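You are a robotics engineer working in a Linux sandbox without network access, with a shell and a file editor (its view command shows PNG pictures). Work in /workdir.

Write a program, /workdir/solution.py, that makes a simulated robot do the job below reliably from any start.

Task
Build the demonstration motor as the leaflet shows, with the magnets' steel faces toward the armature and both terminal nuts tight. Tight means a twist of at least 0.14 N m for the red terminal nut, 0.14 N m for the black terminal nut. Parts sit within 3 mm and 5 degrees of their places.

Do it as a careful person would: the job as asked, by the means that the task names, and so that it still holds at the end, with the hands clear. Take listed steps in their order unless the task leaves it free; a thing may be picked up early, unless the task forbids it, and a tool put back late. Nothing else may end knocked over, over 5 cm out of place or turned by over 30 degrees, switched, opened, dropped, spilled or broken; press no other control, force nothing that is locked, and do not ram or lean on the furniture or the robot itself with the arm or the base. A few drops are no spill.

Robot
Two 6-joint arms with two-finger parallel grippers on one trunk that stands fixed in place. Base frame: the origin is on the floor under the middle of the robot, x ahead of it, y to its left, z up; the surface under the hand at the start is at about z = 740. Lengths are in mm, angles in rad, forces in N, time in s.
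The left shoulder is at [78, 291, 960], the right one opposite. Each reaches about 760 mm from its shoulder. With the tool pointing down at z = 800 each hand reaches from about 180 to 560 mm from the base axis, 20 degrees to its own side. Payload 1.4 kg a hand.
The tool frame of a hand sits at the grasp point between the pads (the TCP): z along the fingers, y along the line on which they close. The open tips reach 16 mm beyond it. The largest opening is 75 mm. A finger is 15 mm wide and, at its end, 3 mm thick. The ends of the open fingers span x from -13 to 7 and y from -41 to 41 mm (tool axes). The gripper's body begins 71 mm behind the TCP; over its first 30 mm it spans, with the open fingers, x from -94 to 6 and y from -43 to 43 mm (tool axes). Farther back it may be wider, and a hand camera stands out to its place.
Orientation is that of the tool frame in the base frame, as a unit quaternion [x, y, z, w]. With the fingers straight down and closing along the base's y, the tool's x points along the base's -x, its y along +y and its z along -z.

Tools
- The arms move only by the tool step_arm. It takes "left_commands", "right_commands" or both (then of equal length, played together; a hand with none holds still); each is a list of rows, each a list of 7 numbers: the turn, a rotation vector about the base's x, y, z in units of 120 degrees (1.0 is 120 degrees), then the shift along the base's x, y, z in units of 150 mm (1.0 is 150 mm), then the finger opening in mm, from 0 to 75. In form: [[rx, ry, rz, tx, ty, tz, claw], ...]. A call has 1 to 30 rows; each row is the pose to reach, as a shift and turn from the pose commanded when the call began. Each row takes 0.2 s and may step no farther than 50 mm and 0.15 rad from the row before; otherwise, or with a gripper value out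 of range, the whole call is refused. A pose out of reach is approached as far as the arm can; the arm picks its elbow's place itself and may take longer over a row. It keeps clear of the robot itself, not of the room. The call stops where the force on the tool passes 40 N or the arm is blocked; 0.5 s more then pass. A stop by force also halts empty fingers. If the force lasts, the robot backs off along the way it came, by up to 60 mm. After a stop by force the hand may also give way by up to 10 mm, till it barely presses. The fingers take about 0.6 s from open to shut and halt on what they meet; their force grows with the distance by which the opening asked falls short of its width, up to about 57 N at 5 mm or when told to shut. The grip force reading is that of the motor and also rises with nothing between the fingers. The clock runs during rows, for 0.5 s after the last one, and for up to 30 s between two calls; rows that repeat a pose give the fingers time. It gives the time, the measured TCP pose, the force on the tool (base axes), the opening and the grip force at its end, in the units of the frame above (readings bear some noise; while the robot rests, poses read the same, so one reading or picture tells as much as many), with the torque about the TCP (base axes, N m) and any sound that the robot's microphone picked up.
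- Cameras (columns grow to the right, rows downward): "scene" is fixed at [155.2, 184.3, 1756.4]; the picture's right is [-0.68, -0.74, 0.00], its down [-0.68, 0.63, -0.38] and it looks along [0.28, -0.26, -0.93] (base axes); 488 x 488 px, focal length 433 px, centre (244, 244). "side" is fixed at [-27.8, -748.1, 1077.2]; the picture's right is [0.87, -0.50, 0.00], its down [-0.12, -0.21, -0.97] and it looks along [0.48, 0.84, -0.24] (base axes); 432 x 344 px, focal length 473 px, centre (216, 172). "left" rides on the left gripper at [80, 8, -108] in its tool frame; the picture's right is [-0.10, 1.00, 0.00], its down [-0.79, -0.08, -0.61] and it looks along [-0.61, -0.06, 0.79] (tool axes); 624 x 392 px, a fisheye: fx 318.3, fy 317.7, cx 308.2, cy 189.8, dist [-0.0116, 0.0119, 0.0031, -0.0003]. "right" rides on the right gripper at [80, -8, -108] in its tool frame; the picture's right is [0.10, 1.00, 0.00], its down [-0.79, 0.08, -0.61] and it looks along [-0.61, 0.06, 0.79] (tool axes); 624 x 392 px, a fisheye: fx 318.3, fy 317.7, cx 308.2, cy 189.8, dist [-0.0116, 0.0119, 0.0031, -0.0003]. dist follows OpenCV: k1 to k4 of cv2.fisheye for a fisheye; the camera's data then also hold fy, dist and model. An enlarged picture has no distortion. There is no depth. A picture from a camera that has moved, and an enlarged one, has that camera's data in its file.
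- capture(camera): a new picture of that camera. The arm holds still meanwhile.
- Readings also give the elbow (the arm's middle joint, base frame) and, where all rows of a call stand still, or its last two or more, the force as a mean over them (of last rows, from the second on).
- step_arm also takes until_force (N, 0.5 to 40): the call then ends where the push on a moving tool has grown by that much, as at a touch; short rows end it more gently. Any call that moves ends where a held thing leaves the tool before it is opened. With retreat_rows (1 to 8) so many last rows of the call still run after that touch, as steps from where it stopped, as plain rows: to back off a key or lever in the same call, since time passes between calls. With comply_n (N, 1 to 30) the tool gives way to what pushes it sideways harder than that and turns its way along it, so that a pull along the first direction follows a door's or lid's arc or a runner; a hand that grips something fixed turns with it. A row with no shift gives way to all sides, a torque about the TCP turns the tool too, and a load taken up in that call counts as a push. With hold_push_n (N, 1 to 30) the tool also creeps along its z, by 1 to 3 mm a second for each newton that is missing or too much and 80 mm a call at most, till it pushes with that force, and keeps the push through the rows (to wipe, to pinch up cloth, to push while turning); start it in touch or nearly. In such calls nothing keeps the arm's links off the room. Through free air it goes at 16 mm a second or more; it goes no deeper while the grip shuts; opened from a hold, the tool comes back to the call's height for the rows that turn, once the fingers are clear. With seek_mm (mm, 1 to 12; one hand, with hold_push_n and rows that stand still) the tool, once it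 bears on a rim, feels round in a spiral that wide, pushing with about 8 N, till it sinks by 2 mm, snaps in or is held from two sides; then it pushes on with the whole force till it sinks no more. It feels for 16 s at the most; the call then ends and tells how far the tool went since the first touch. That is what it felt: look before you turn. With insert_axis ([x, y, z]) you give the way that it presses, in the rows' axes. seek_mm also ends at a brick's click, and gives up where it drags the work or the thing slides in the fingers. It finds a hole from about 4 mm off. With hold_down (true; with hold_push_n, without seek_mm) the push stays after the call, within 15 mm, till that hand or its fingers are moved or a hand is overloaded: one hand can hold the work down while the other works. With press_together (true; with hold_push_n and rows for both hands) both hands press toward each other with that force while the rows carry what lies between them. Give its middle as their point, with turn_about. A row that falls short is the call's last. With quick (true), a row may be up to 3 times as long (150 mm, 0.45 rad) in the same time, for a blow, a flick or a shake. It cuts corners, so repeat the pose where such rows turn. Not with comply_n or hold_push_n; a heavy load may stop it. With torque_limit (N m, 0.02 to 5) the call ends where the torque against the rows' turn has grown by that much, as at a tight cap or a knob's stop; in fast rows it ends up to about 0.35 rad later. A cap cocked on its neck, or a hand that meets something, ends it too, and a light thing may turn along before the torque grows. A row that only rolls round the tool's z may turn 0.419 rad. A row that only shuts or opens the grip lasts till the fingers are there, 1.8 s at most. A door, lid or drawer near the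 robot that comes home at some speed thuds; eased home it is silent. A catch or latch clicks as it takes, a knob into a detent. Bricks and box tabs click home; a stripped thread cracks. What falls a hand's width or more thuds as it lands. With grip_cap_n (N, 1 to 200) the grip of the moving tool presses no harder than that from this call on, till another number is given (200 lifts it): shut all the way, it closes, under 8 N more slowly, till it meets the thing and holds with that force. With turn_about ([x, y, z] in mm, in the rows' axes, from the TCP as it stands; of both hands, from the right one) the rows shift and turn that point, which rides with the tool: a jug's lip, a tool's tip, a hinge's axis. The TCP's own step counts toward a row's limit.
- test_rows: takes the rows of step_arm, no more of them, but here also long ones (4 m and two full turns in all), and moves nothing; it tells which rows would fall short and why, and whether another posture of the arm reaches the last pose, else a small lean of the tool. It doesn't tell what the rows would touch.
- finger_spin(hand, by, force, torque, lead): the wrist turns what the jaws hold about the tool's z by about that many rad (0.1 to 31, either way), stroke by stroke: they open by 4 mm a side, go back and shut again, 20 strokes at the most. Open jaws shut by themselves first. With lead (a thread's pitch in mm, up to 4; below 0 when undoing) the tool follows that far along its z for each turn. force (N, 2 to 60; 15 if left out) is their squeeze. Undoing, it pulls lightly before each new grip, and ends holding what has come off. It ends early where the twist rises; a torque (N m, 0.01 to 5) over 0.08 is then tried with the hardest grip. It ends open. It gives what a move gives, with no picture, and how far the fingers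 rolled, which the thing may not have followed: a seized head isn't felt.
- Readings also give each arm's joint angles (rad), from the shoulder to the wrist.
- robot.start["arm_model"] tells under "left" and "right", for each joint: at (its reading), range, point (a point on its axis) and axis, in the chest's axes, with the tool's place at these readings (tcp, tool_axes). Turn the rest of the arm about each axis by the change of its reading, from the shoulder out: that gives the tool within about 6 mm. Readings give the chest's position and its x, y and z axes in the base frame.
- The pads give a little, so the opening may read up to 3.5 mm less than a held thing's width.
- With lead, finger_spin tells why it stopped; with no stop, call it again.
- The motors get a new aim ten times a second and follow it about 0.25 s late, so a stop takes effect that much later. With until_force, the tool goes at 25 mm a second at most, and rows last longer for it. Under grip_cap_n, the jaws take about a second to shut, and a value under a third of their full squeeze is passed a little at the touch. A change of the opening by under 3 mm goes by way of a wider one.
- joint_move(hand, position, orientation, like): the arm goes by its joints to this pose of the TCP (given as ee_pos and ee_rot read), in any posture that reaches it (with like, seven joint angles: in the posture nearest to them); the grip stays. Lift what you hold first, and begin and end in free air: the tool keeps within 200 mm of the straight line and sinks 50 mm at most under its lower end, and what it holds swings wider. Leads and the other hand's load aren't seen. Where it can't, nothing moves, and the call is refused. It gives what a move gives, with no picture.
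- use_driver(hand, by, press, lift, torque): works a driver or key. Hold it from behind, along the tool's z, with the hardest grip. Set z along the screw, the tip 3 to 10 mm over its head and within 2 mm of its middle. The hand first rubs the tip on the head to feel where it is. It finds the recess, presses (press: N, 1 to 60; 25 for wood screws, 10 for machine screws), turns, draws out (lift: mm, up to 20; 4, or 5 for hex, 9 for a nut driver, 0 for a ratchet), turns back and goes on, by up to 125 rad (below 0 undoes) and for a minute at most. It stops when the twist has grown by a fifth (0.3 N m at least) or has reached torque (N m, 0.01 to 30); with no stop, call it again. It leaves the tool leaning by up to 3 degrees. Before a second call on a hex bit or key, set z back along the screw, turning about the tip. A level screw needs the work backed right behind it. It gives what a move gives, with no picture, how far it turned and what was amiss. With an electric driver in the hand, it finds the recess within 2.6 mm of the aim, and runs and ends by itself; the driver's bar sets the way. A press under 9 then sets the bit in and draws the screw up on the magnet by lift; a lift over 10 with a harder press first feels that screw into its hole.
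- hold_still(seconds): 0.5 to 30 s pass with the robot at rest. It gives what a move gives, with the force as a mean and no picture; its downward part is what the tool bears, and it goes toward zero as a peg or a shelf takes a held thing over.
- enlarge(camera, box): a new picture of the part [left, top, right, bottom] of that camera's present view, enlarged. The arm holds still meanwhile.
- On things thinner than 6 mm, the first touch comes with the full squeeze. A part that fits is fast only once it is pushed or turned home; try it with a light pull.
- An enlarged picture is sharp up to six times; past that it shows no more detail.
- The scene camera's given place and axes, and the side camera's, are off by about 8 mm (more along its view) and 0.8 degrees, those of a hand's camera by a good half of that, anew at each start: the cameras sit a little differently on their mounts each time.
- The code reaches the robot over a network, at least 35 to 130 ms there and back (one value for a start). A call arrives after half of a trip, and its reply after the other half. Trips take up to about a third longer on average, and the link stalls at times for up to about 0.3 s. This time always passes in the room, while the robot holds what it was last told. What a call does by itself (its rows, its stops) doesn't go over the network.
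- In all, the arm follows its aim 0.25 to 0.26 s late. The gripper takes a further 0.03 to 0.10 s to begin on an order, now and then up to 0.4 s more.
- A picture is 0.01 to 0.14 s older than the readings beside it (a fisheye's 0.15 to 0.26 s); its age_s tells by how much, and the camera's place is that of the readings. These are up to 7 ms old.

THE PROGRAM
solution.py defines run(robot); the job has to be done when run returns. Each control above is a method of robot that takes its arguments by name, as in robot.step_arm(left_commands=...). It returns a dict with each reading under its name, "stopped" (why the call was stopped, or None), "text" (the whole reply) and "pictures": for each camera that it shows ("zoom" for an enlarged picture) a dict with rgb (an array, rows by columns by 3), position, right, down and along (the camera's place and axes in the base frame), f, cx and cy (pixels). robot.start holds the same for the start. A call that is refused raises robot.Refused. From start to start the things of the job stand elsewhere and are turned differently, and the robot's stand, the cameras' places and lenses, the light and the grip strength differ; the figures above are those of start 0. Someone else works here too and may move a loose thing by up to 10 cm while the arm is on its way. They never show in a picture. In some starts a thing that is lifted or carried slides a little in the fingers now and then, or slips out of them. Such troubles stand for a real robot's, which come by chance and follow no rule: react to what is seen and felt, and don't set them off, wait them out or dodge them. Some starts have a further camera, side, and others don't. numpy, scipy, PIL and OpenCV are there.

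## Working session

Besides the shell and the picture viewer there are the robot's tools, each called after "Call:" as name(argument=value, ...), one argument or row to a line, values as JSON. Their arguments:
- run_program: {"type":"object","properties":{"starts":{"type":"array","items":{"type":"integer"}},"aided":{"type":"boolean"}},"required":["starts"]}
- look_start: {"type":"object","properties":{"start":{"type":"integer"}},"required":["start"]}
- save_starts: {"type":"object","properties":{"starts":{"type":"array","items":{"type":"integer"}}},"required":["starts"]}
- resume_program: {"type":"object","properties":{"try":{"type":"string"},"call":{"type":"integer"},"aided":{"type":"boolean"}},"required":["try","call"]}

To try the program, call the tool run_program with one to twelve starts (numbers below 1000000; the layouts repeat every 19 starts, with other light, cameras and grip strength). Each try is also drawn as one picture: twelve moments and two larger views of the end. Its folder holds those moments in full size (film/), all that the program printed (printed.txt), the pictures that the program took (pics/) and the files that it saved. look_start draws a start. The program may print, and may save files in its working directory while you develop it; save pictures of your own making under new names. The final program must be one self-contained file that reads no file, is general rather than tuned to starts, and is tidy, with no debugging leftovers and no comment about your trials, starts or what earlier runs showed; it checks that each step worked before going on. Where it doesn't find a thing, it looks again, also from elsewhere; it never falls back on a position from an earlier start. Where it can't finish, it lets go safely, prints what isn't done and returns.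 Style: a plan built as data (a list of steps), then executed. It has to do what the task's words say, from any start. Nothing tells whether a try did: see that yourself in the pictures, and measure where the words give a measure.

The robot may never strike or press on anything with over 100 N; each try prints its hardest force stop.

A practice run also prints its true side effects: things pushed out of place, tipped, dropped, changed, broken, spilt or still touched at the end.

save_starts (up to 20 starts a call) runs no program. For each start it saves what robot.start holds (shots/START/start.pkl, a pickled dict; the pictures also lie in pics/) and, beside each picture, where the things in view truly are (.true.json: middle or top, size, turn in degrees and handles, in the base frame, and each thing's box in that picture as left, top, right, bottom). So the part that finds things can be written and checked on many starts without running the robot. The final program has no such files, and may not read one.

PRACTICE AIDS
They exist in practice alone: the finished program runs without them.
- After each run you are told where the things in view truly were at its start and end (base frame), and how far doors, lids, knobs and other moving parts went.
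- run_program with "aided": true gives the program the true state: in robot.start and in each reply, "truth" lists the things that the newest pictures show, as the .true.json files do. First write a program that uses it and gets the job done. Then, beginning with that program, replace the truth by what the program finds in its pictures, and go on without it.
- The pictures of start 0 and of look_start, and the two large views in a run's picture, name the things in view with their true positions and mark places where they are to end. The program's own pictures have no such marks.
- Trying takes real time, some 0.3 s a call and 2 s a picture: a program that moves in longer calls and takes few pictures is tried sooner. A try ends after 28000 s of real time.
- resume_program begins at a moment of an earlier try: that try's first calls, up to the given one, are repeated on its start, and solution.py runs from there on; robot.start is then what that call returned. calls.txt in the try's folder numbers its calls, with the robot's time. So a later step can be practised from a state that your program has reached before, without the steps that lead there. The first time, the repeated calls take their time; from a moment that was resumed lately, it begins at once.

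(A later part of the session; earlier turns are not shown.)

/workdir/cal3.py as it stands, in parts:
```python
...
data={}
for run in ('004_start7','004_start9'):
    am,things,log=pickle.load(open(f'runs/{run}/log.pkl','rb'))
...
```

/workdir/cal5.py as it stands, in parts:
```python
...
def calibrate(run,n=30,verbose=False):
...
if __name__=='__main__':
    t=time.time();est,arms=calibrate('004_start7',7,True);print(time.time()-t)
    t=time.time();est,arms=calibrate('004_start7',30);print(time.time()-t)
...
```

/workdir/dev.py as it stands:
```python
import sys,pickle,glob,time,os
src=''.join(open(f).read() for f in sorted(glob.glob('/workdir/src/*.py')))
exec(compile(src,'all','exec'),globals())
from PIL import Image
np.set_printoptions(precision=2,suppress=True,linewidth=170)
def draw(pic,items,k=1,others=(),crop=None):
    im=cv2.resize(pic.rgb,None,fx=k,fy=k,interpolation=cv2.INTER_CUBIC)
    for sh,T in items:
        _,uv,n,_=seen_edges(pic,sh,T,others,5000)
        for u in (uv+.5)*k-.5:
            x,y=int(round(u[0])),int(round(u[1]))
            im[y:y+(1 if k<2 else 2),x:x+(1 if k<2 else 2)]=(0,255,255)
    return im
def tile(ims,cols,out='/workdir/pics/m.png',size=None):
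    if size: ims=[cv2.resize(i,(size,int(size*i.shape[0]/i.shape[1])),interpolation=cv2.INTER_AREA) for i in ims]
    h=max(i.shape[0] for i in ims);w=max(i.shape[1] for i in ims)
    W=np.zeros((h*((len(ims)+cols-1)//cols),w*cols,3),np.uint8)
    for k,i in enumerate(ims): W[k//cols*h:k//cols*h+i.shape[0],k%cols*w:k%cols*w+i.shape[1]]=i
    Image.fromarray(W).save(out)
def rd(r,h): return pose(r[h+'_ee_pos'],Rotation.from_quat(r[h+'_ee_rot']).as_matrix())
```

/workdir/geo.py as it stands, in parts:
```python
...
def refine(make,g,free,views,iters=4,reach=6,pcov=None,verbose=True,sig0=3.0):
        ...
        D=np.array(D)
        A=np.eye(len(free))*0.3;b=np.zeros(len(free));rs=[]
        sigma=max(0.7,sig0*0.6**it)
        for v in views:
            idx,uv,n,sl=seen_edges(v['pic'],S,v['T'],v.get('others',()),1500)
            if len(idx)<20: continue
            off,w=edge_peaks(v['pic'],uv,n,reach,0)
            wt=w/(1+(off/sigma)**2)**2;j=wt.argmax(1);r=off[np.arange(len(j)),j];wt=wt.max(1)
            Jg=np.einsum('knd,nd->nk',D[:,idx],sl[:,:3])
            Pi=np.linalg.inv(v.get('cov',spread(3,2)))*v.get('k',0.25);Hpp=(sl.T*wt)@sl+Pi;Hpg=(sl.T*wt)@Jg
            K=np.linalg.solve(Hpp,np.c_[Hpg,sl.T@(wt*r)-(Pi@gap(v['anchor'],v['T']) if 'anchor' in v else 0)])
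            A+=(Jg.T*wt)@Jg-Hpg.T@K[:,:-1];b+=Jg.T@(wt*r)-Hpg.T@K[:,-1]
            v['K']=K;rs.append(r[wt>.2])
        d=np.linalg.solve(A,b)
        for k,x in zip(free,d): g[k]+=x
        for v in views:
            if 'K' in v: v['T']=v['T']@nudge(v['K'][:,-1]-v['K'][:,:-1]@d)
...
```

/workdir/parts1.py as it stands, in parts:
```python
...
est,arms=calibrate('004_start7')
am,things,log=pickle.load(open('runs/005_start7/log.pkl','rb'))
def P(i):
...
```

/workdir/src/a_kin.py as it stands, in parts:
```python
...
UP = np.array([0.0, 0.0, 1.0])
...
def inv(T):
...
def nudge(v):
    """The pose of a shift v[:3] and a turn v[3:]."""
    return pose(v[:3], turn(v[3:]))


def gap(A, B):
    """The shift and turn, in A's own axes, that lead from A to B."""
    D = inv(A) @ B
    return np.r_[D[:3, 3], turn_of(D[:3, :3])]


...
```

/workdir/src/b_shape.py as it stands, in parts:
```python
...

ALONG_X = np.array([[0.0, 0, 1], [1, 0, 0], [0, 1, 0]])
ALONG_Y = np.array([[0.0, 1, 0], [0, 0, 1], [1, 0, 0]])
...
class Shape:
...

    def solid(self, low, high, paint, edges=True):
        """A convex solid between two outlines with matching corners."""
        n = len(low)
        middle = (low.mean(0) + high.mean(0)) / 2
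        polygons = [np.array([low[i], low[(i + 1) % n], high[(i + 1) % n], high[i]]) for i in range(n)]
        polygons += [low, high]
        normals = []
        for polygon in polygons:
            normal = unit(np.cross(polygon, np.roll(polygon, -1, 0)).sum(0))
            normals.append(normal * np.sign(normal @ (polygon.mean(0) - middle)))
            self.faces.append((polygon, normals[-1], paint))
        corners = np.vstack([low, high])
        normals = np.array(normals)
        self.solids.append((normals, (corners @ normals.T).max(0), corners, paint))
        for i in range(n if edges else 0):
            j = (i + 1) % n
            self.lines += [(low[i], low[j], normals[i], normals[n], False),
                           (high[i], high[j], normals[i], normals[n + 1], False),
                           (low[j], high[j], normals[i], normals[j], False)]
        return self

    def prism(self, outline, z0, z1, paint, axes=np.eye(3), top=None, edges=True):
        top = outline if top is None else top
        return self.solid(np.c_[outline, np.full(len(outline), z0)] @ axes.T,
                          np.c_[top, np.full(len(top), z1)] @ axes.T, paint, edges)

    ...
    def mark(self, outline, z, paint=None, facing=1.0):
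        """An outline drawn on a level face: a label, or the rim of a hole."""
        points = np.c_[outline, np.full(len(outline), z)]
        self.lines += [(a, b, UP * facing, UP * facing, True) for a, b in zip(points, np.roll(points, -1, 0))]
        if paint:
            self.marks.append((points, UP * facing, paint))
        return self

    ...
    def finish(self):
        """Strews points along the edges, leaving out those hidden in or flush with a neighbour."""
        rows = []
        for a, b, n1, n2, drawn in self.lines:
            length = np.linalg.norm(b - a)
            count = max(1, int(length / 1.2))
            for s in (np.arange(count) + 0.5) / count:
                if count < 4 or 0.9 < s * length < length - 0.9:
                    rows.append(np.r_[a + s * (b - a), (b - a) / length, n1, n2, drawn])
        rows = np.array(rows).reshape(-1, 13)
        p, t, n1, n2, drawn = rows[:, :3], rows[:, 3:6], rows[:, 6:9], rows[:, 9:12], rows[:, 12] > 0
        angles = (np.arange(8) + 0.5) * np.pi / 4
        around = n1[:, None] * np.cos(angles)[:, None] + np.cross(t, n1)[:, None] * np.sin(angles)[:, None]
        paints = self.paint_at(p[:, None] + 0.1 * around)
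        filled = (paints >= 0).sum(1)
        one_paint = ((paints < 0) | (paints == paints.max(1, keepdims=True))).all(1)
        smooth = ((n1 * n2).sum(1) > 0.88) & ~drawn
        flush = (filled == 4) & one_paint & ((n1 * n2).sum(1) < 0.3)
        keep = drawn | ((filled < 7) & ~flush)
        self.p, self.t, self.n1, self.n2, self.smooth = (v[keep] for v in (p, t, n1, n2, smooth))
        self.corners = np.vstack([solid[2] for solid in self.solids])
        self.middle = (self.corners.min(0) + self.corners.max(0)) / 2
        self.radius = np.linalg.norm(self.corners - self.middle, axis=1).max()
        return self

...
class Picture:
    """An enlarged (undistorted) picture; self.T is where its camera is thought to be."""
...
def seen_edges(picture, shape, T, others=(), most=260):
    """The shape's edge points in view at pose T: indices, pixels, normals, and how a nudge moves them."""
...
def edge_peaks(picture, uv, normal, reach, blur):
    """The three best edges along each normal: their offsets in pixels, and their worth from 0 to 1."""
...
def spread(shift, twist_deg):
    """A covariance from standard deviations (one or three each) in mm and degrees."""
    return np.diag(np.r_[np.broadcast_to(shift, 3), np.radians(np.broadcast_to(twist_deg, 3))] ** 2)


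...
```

View /workdir/pics/m.png

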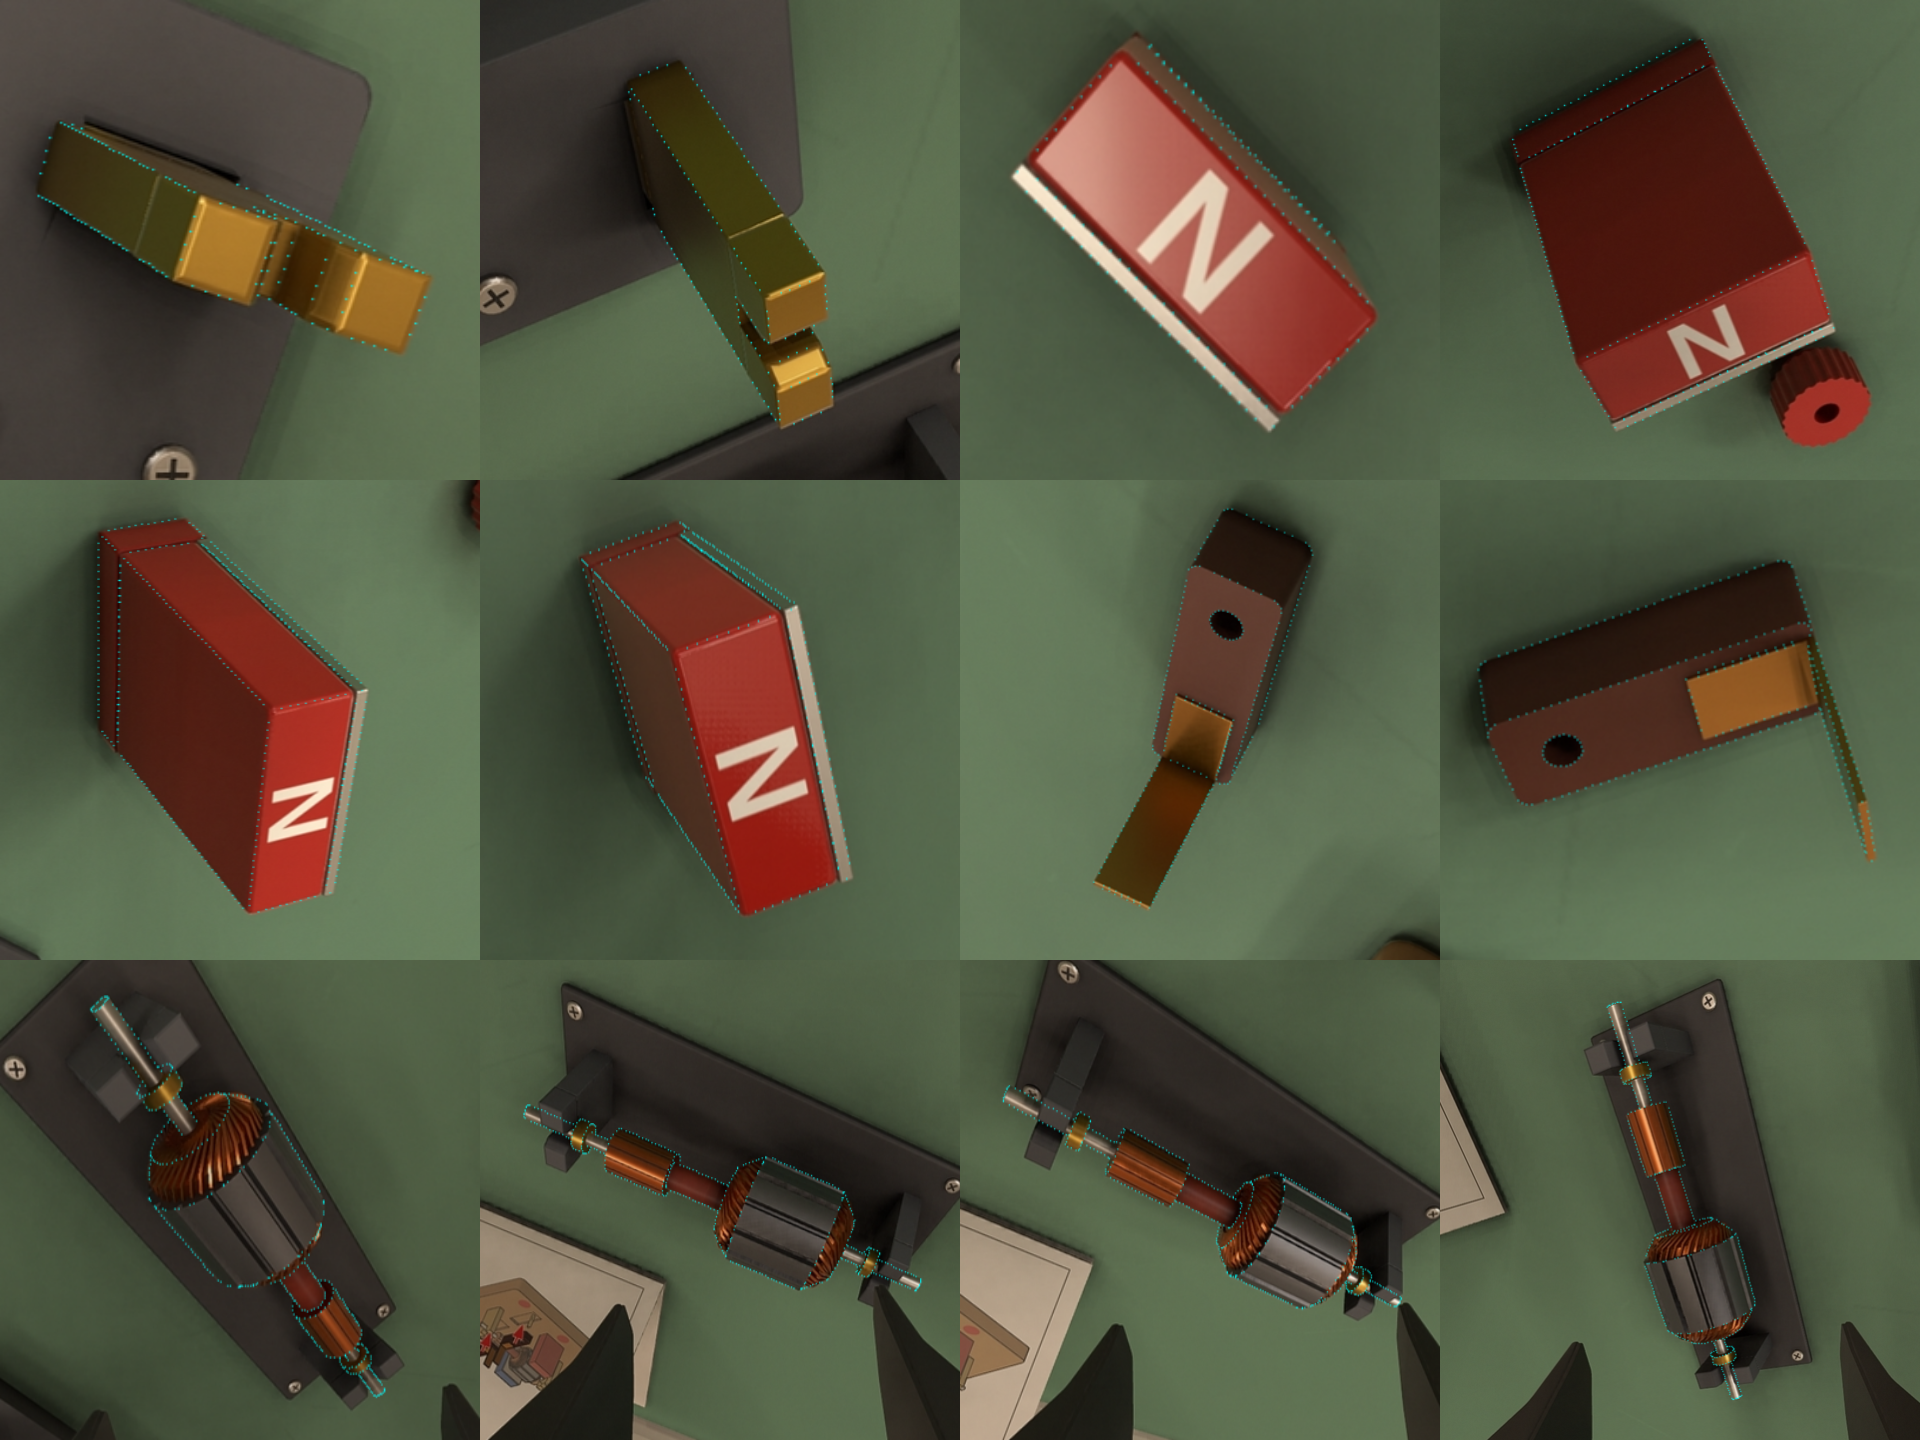

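```bash
cd /workdir; python3 - <<'EOF'
s=open('src/b_shape.py').read()
s=s.replace('''    def solid(self, low, high, paint, edges=True):
        """A convex solid between two outlines with matching corners."""''','''    def solid(self, low, high, paint, edges='all'):
        """A convex solid between two outlines with matching corners; edges: 'all', 'contour' or 'none'."""''')
s=s.replace('''        for i in range(n if edges else 0):
            j = (i + 1) % n
            self.lines += [(low[i], low[j], normals[i], normals[n], False),
                           (high[i], high[j], normals[i], normals[n + 1], False),
                           (low[j], high[j], normals[i], normals[j], False)]
''','''        for i in range(n if edges != 'none' else 0):
            j = (i + 1) % n
            smooth = edges == 'contour' or normals[i] @ normals[j] > 0.88
            self.lines.append((low[j], high[j], normals[i], normals[j], CONTOUR if smooth else CREASE))
            if edges == 'all':
                self.lines += [(low[i], low[j], normals[i], normals[n], CREASE),
                               (high[i], high[j], normals[i], normals[n + 1], CREASE)]
''')
s=s.replace("top=None, edges=True)","top=None, edges='all')").replace("paint, edges=True):\n        return self.prism","paint, edges='all'):\n        return self.prism")
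s=s.replace("UP * facing, UP * facing, True)","UP * facing, UP * facing, DRAWN)")
s=s.replace("for a, b, n1, n2, drawn in self.lines:","for a, b, n1, n2, kind in self.lines:").replace("n1, n2, drawn])","n1, n2, kind])")
s=s.replace("p, t, n1, n2, drawn = rows[:, :3], rows[:, 3:6], rows[:, 6:9], rows[:, 9:12], rows[:, 12] > 0","p, t, n1, n2, kind = rows[:, :3], rows[:, 3:6], rows[:, 6:9], rows[:, 9:12], rows[:, 12]")
s=s.replace("        smooth = ((n1 * n2).sum(1) > 0.88) & ~drawn\n","")
s=s.replace("keep = drawn | ((filled < 7) & ~flush)","keep = (kind == DRAWN) | ((filled < 7) & ~flush)").replace("(p, t, n1, n2, smooth))","(p, t, n1, n2, kind == CONTOUR))")
s=s.replace("ALONG_X = ","CREASE, CONTOUR, DRAWN = range(3)\nALONG_X = ",1)
open('src/b_shape.py','w').write(s)
EOF
cat > fing2.py <<'EOF'
from geo import *
from cal5 import calibrate
ZS=[16.3,13,8,0,-5,-12,-21,-31,-40]
def make(g,op):
    s=Shape()
    for k in (1,-1):
        lv=[]
        for i,z in enumerate(ZS):
            z=g['z0'] if i==0 else z
            y0=op/2+g['gap']+g['ts']*(16-z)/50;xb=g[f'b{i}'];xf=6.2
            lv.append(np.array([[xb,k*y0,z],[xf,k*y0,z],[xf,k*(op/2+g[f't{i}']),z],[xb,k*(op/2+0.6*g[f't{i}']),z]]))
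        for i in range(len(ZS)-1): s.solid(lv[i],lv[i+1],'dark','contour')
        s.lines.append((lv[0][0],lv[0][3],UP,np.array([-.75,0,.66]),CONTOUR));s.lines.append((lv[0][1],lv[0][2],UP,np.array([1.,0,0]),CONTOUR))
    return s.finish()
g=dict(z0=16.3,gap=0,ts=0)
for i,z in enumerate(ZS):
    g[f'b{i}']=np.interp(-z,[-16.3,0,21,31,39,47],[-5.5,-20,-40,-50,-60,-75]);g[f't{i}']=np.interp(-z,[-16.3,0,15,48],[2,5.5,10,21])
views=[]
for run,src in (('004_start7','005_start7'),('004_start7','004_start7'),('004_start9','004_start9')):
    est,arms=calibrate(run)
    am,things,log=pickle.load(open(f'runs/{src}/log.pkl','rb'))
    for i,e in enumerate(log):
        if e['tag']=='finger' and e['read'][e['cam']+'_opening']>5 or (e['tag']=='small' and i%14==0):
            p=Picture(e['pic']);p.T=est.value[arms[e['cam']].mount]
            views.append(dict(pic=p,op=e['read'][e['cam']+'_opening'],T=np.eye(4),key=(run,e['cam'])))
free=[k for k in g]
keys=sorted({v['key'] for v in views});Ts={k:np.eye(4) for k in keys}
for it in range(14):
    n=len(free);A=np.zeros((n+6*len(keys),)*2);b=np.zeros(len(A));A[:n,:n]=np.eye(n)*1.0
    for j,k in enumerate(keys):
        Pi=np.linalg.inv(spread(.6,.15));A[n+6*j:n+6*j+6,n+6*j:n+6*j+6]=Pi;b[n+6*j:n+6*j+6]=-Pi@gap(np.eye(4),Ts[k])
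    rs=[];sigma=max(.8,8*.7**it);cache={}
    for v in views:
        op=round(v['op'],1)
        if 'D' not in cache:
            S0=make(g,50);cache['D']=np.array([(lambda q:(q-S0.p)/1e-4 if len(q)==len(S0.p) else 0*S0.p)(make({**g,k:g[k]+1e-4},50).p) for k in free])
        S=make(g,op)
        if len(S.p)!=len(S0.p): continue
        idx,uv,nn,sl=seen_edges(v['pic'],S,Ts[v['key']],(),1500)
        off,w=edge_peaks(v['pic'],uv,nn,int(4+2*sigma),0);wt=w**2/(1+(off/sigma)**2)**2;r=off[np.arange(len(w)),wt.argmax(1)];wt=wt.max(1)
        J=np.zeros((len(r),len(A)));J[:,:n]=np.einsum('knd,nd->nk',cache['D'][:,idx],sl[:,:3]);j=keys.index(v['key']);J[:,n+6*j:n+6*j+6]=sl
        A+=(J.T*wt)@J;b+=J.T@(wt*r);rs.append(r[wt>.1])
    d=np.linalg.solve(A,b)
    for k,x in zip(free,d): g[k]+=x
    for j,k in enumerate(keys): Ts[k]=Ts[k]@nudge(d[n+6*j:n+6*j+6])
print(np.concatenate(rs).std(),{k:round(float(v),2) for k,v in g.items()})
for k in keys: print(k,gap(np.eye(4),Ts[k])*[1,1,1,57,57,57])
tile([draw(v['pic'],[(make(g,v['op']),Ts[v['key']])],2)[300:1000,100:1150] for v in (views[0],views[2])],2,size=900)
EOF
python3 fing2.py
```

```text
0.26740187631792417 {'z0': 15.97, 'gap': -0.6, 'ts': 2.82, 'b0': 0.5, 't0': 2.69, 'b1': -4.84, 't1': 3.37, 'b2': -11.45, 't2': 4.24, 'b3': -20.54, 't3': 5.68, 'b4': -24.52, 't4': 6.55, 'b5': -30.8, 't5': 7.85, 'b6': -38.81, 't6': 11.82, 'b7': -47.35, 't7': 15.96, 'b8': -60.51, 't8': 19.75}
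('004_start7', 'left') [-0.23  0.22  0.31 -0.04  0.01  0.39]
('004_start7', 'right') [-0.29  0.29 -0.4   0.01 -0.03  0.36]
('004_start9', 'left') [-0.17 -0.07  0.08 -0.04 -0.04  0.03]
('004_start9', 'right') [-0.29 -0.08 -0.55  0.03 -0.03 -0.04]
```

View /workdir/pics/m.png

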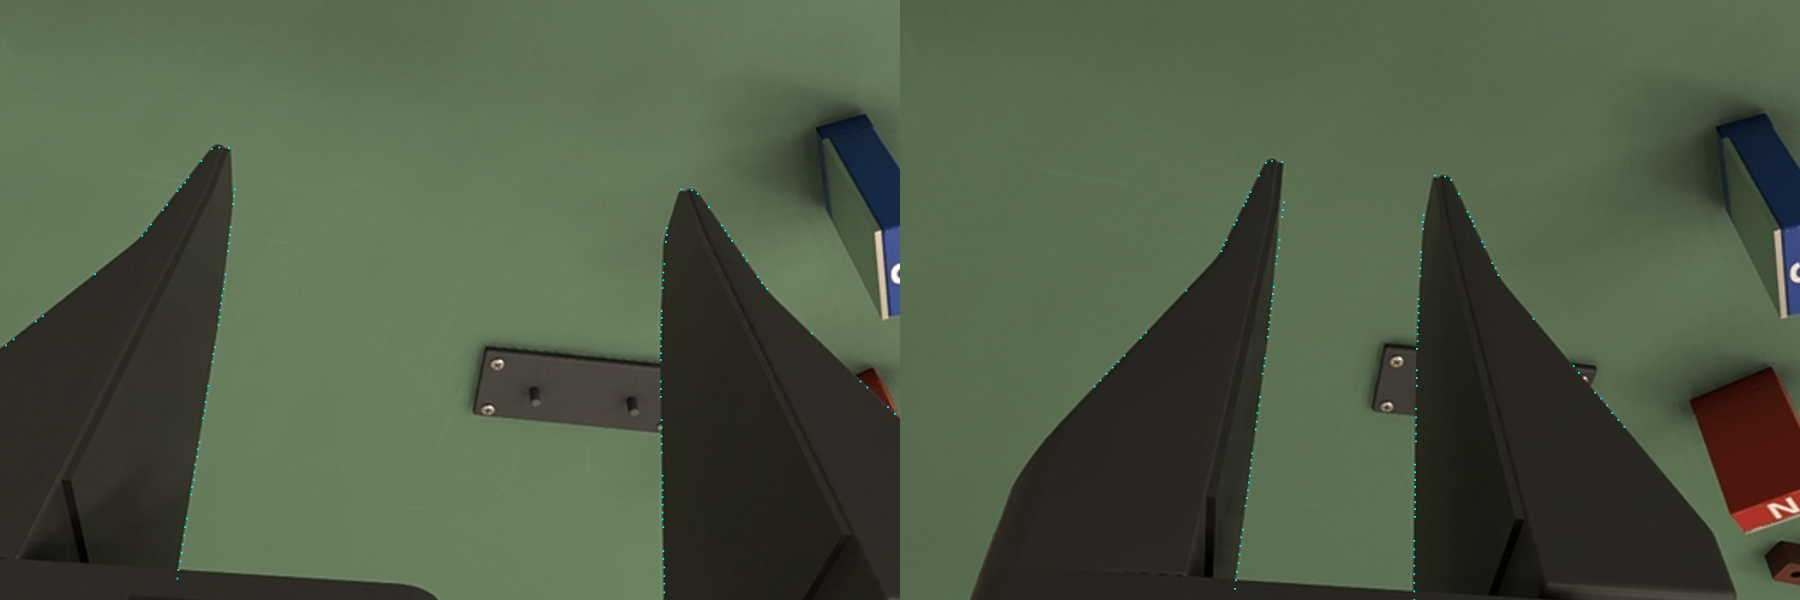

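```bash
cd /workdir && ls -la && wc -l src/*.py *.py
```

```text
total 284
drwxr-xr-x  7 agent agent   4096 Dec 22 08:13 .
drwxr-xr-x 22 root  root    4096 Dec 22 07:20 ..
-rw-r--r--  1 agent agent 158632 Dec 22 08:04 cal.pkl
-rw-r--r--  1 agent agent   1941 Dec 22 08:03 cal1.py
-rw-r--r--  1 agent agent    507 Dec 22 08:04 cal2.py
-rw-r--r--  1 agent agent   1341 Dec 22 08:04 cal3.py
-rw-r--r--  1 agent agent   1898 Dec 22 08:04 cal4.py
-rw-r--r--  1 agent agent   1327 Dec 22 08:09 cal5.py
-rw-r--r--  1 agent agent   1078 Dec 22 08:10 cal7.pkl
-rw-r--r--  1 agent agent   1106 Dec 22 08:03 dev.py
-rw-r--r--  1 agent agent   2875 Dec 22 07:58 exp1.py
-rw-r--r--  1 agent agent   3842 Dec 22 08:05 exp2.py
-rw-r--r--  1 agent agent    841 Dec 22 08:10 exp3.py
-rw-r--r--  1 agent agent   1365 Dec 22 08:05 exphead.py
-rw-r--r--  1 agent agent   1368 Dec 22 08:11 fing.py
-rw-r--r--  1 agent agent   2803 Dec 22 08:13 fing2.py
-rw-r--r--  1 agent agent   1541 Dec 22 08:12 geo.py
-rw-r--r--  1 agent agent    523 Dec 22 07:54 mont.py
-rw-r--r--  1 agent agent   4704 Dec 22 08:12 parts1.py
drwxr-xr-x  2 agent agent   4096 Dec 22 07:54 pics
-rw-r--r--  1 agent agent   1416 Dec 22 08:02 rect.py
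drwxr-xr-x 10 agent agent   4096 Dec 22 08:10 runs
drwxr-xr-x 21 agent agent   4096 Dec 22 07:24 shots
-rw-r--r--  1 agent agent  21627 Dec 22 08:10 solution.py
drwxr-xr-x  2 agent agent   4096 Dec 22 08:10 src
drwxr-xr-x  3 agent agent   4096 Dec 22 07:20 start0
  156 src/a_kin.py
  288 src/b_shape.py
  133 src/d_calib.py
   39 cal1.py
   11 cal2.py
   22 cal3.py
   35 cal4.py
   22 cal5.py
   20 dev.py
   63 exp1.py
   77 exp2.py
   13 exp3.py
   29 exphead.py
   29 fing.py
   48 fing2.py
   31 geo.py
   12 mont.py
   77 parts1.py
   24 rect.py
  484 solution.py
 1613 total
```

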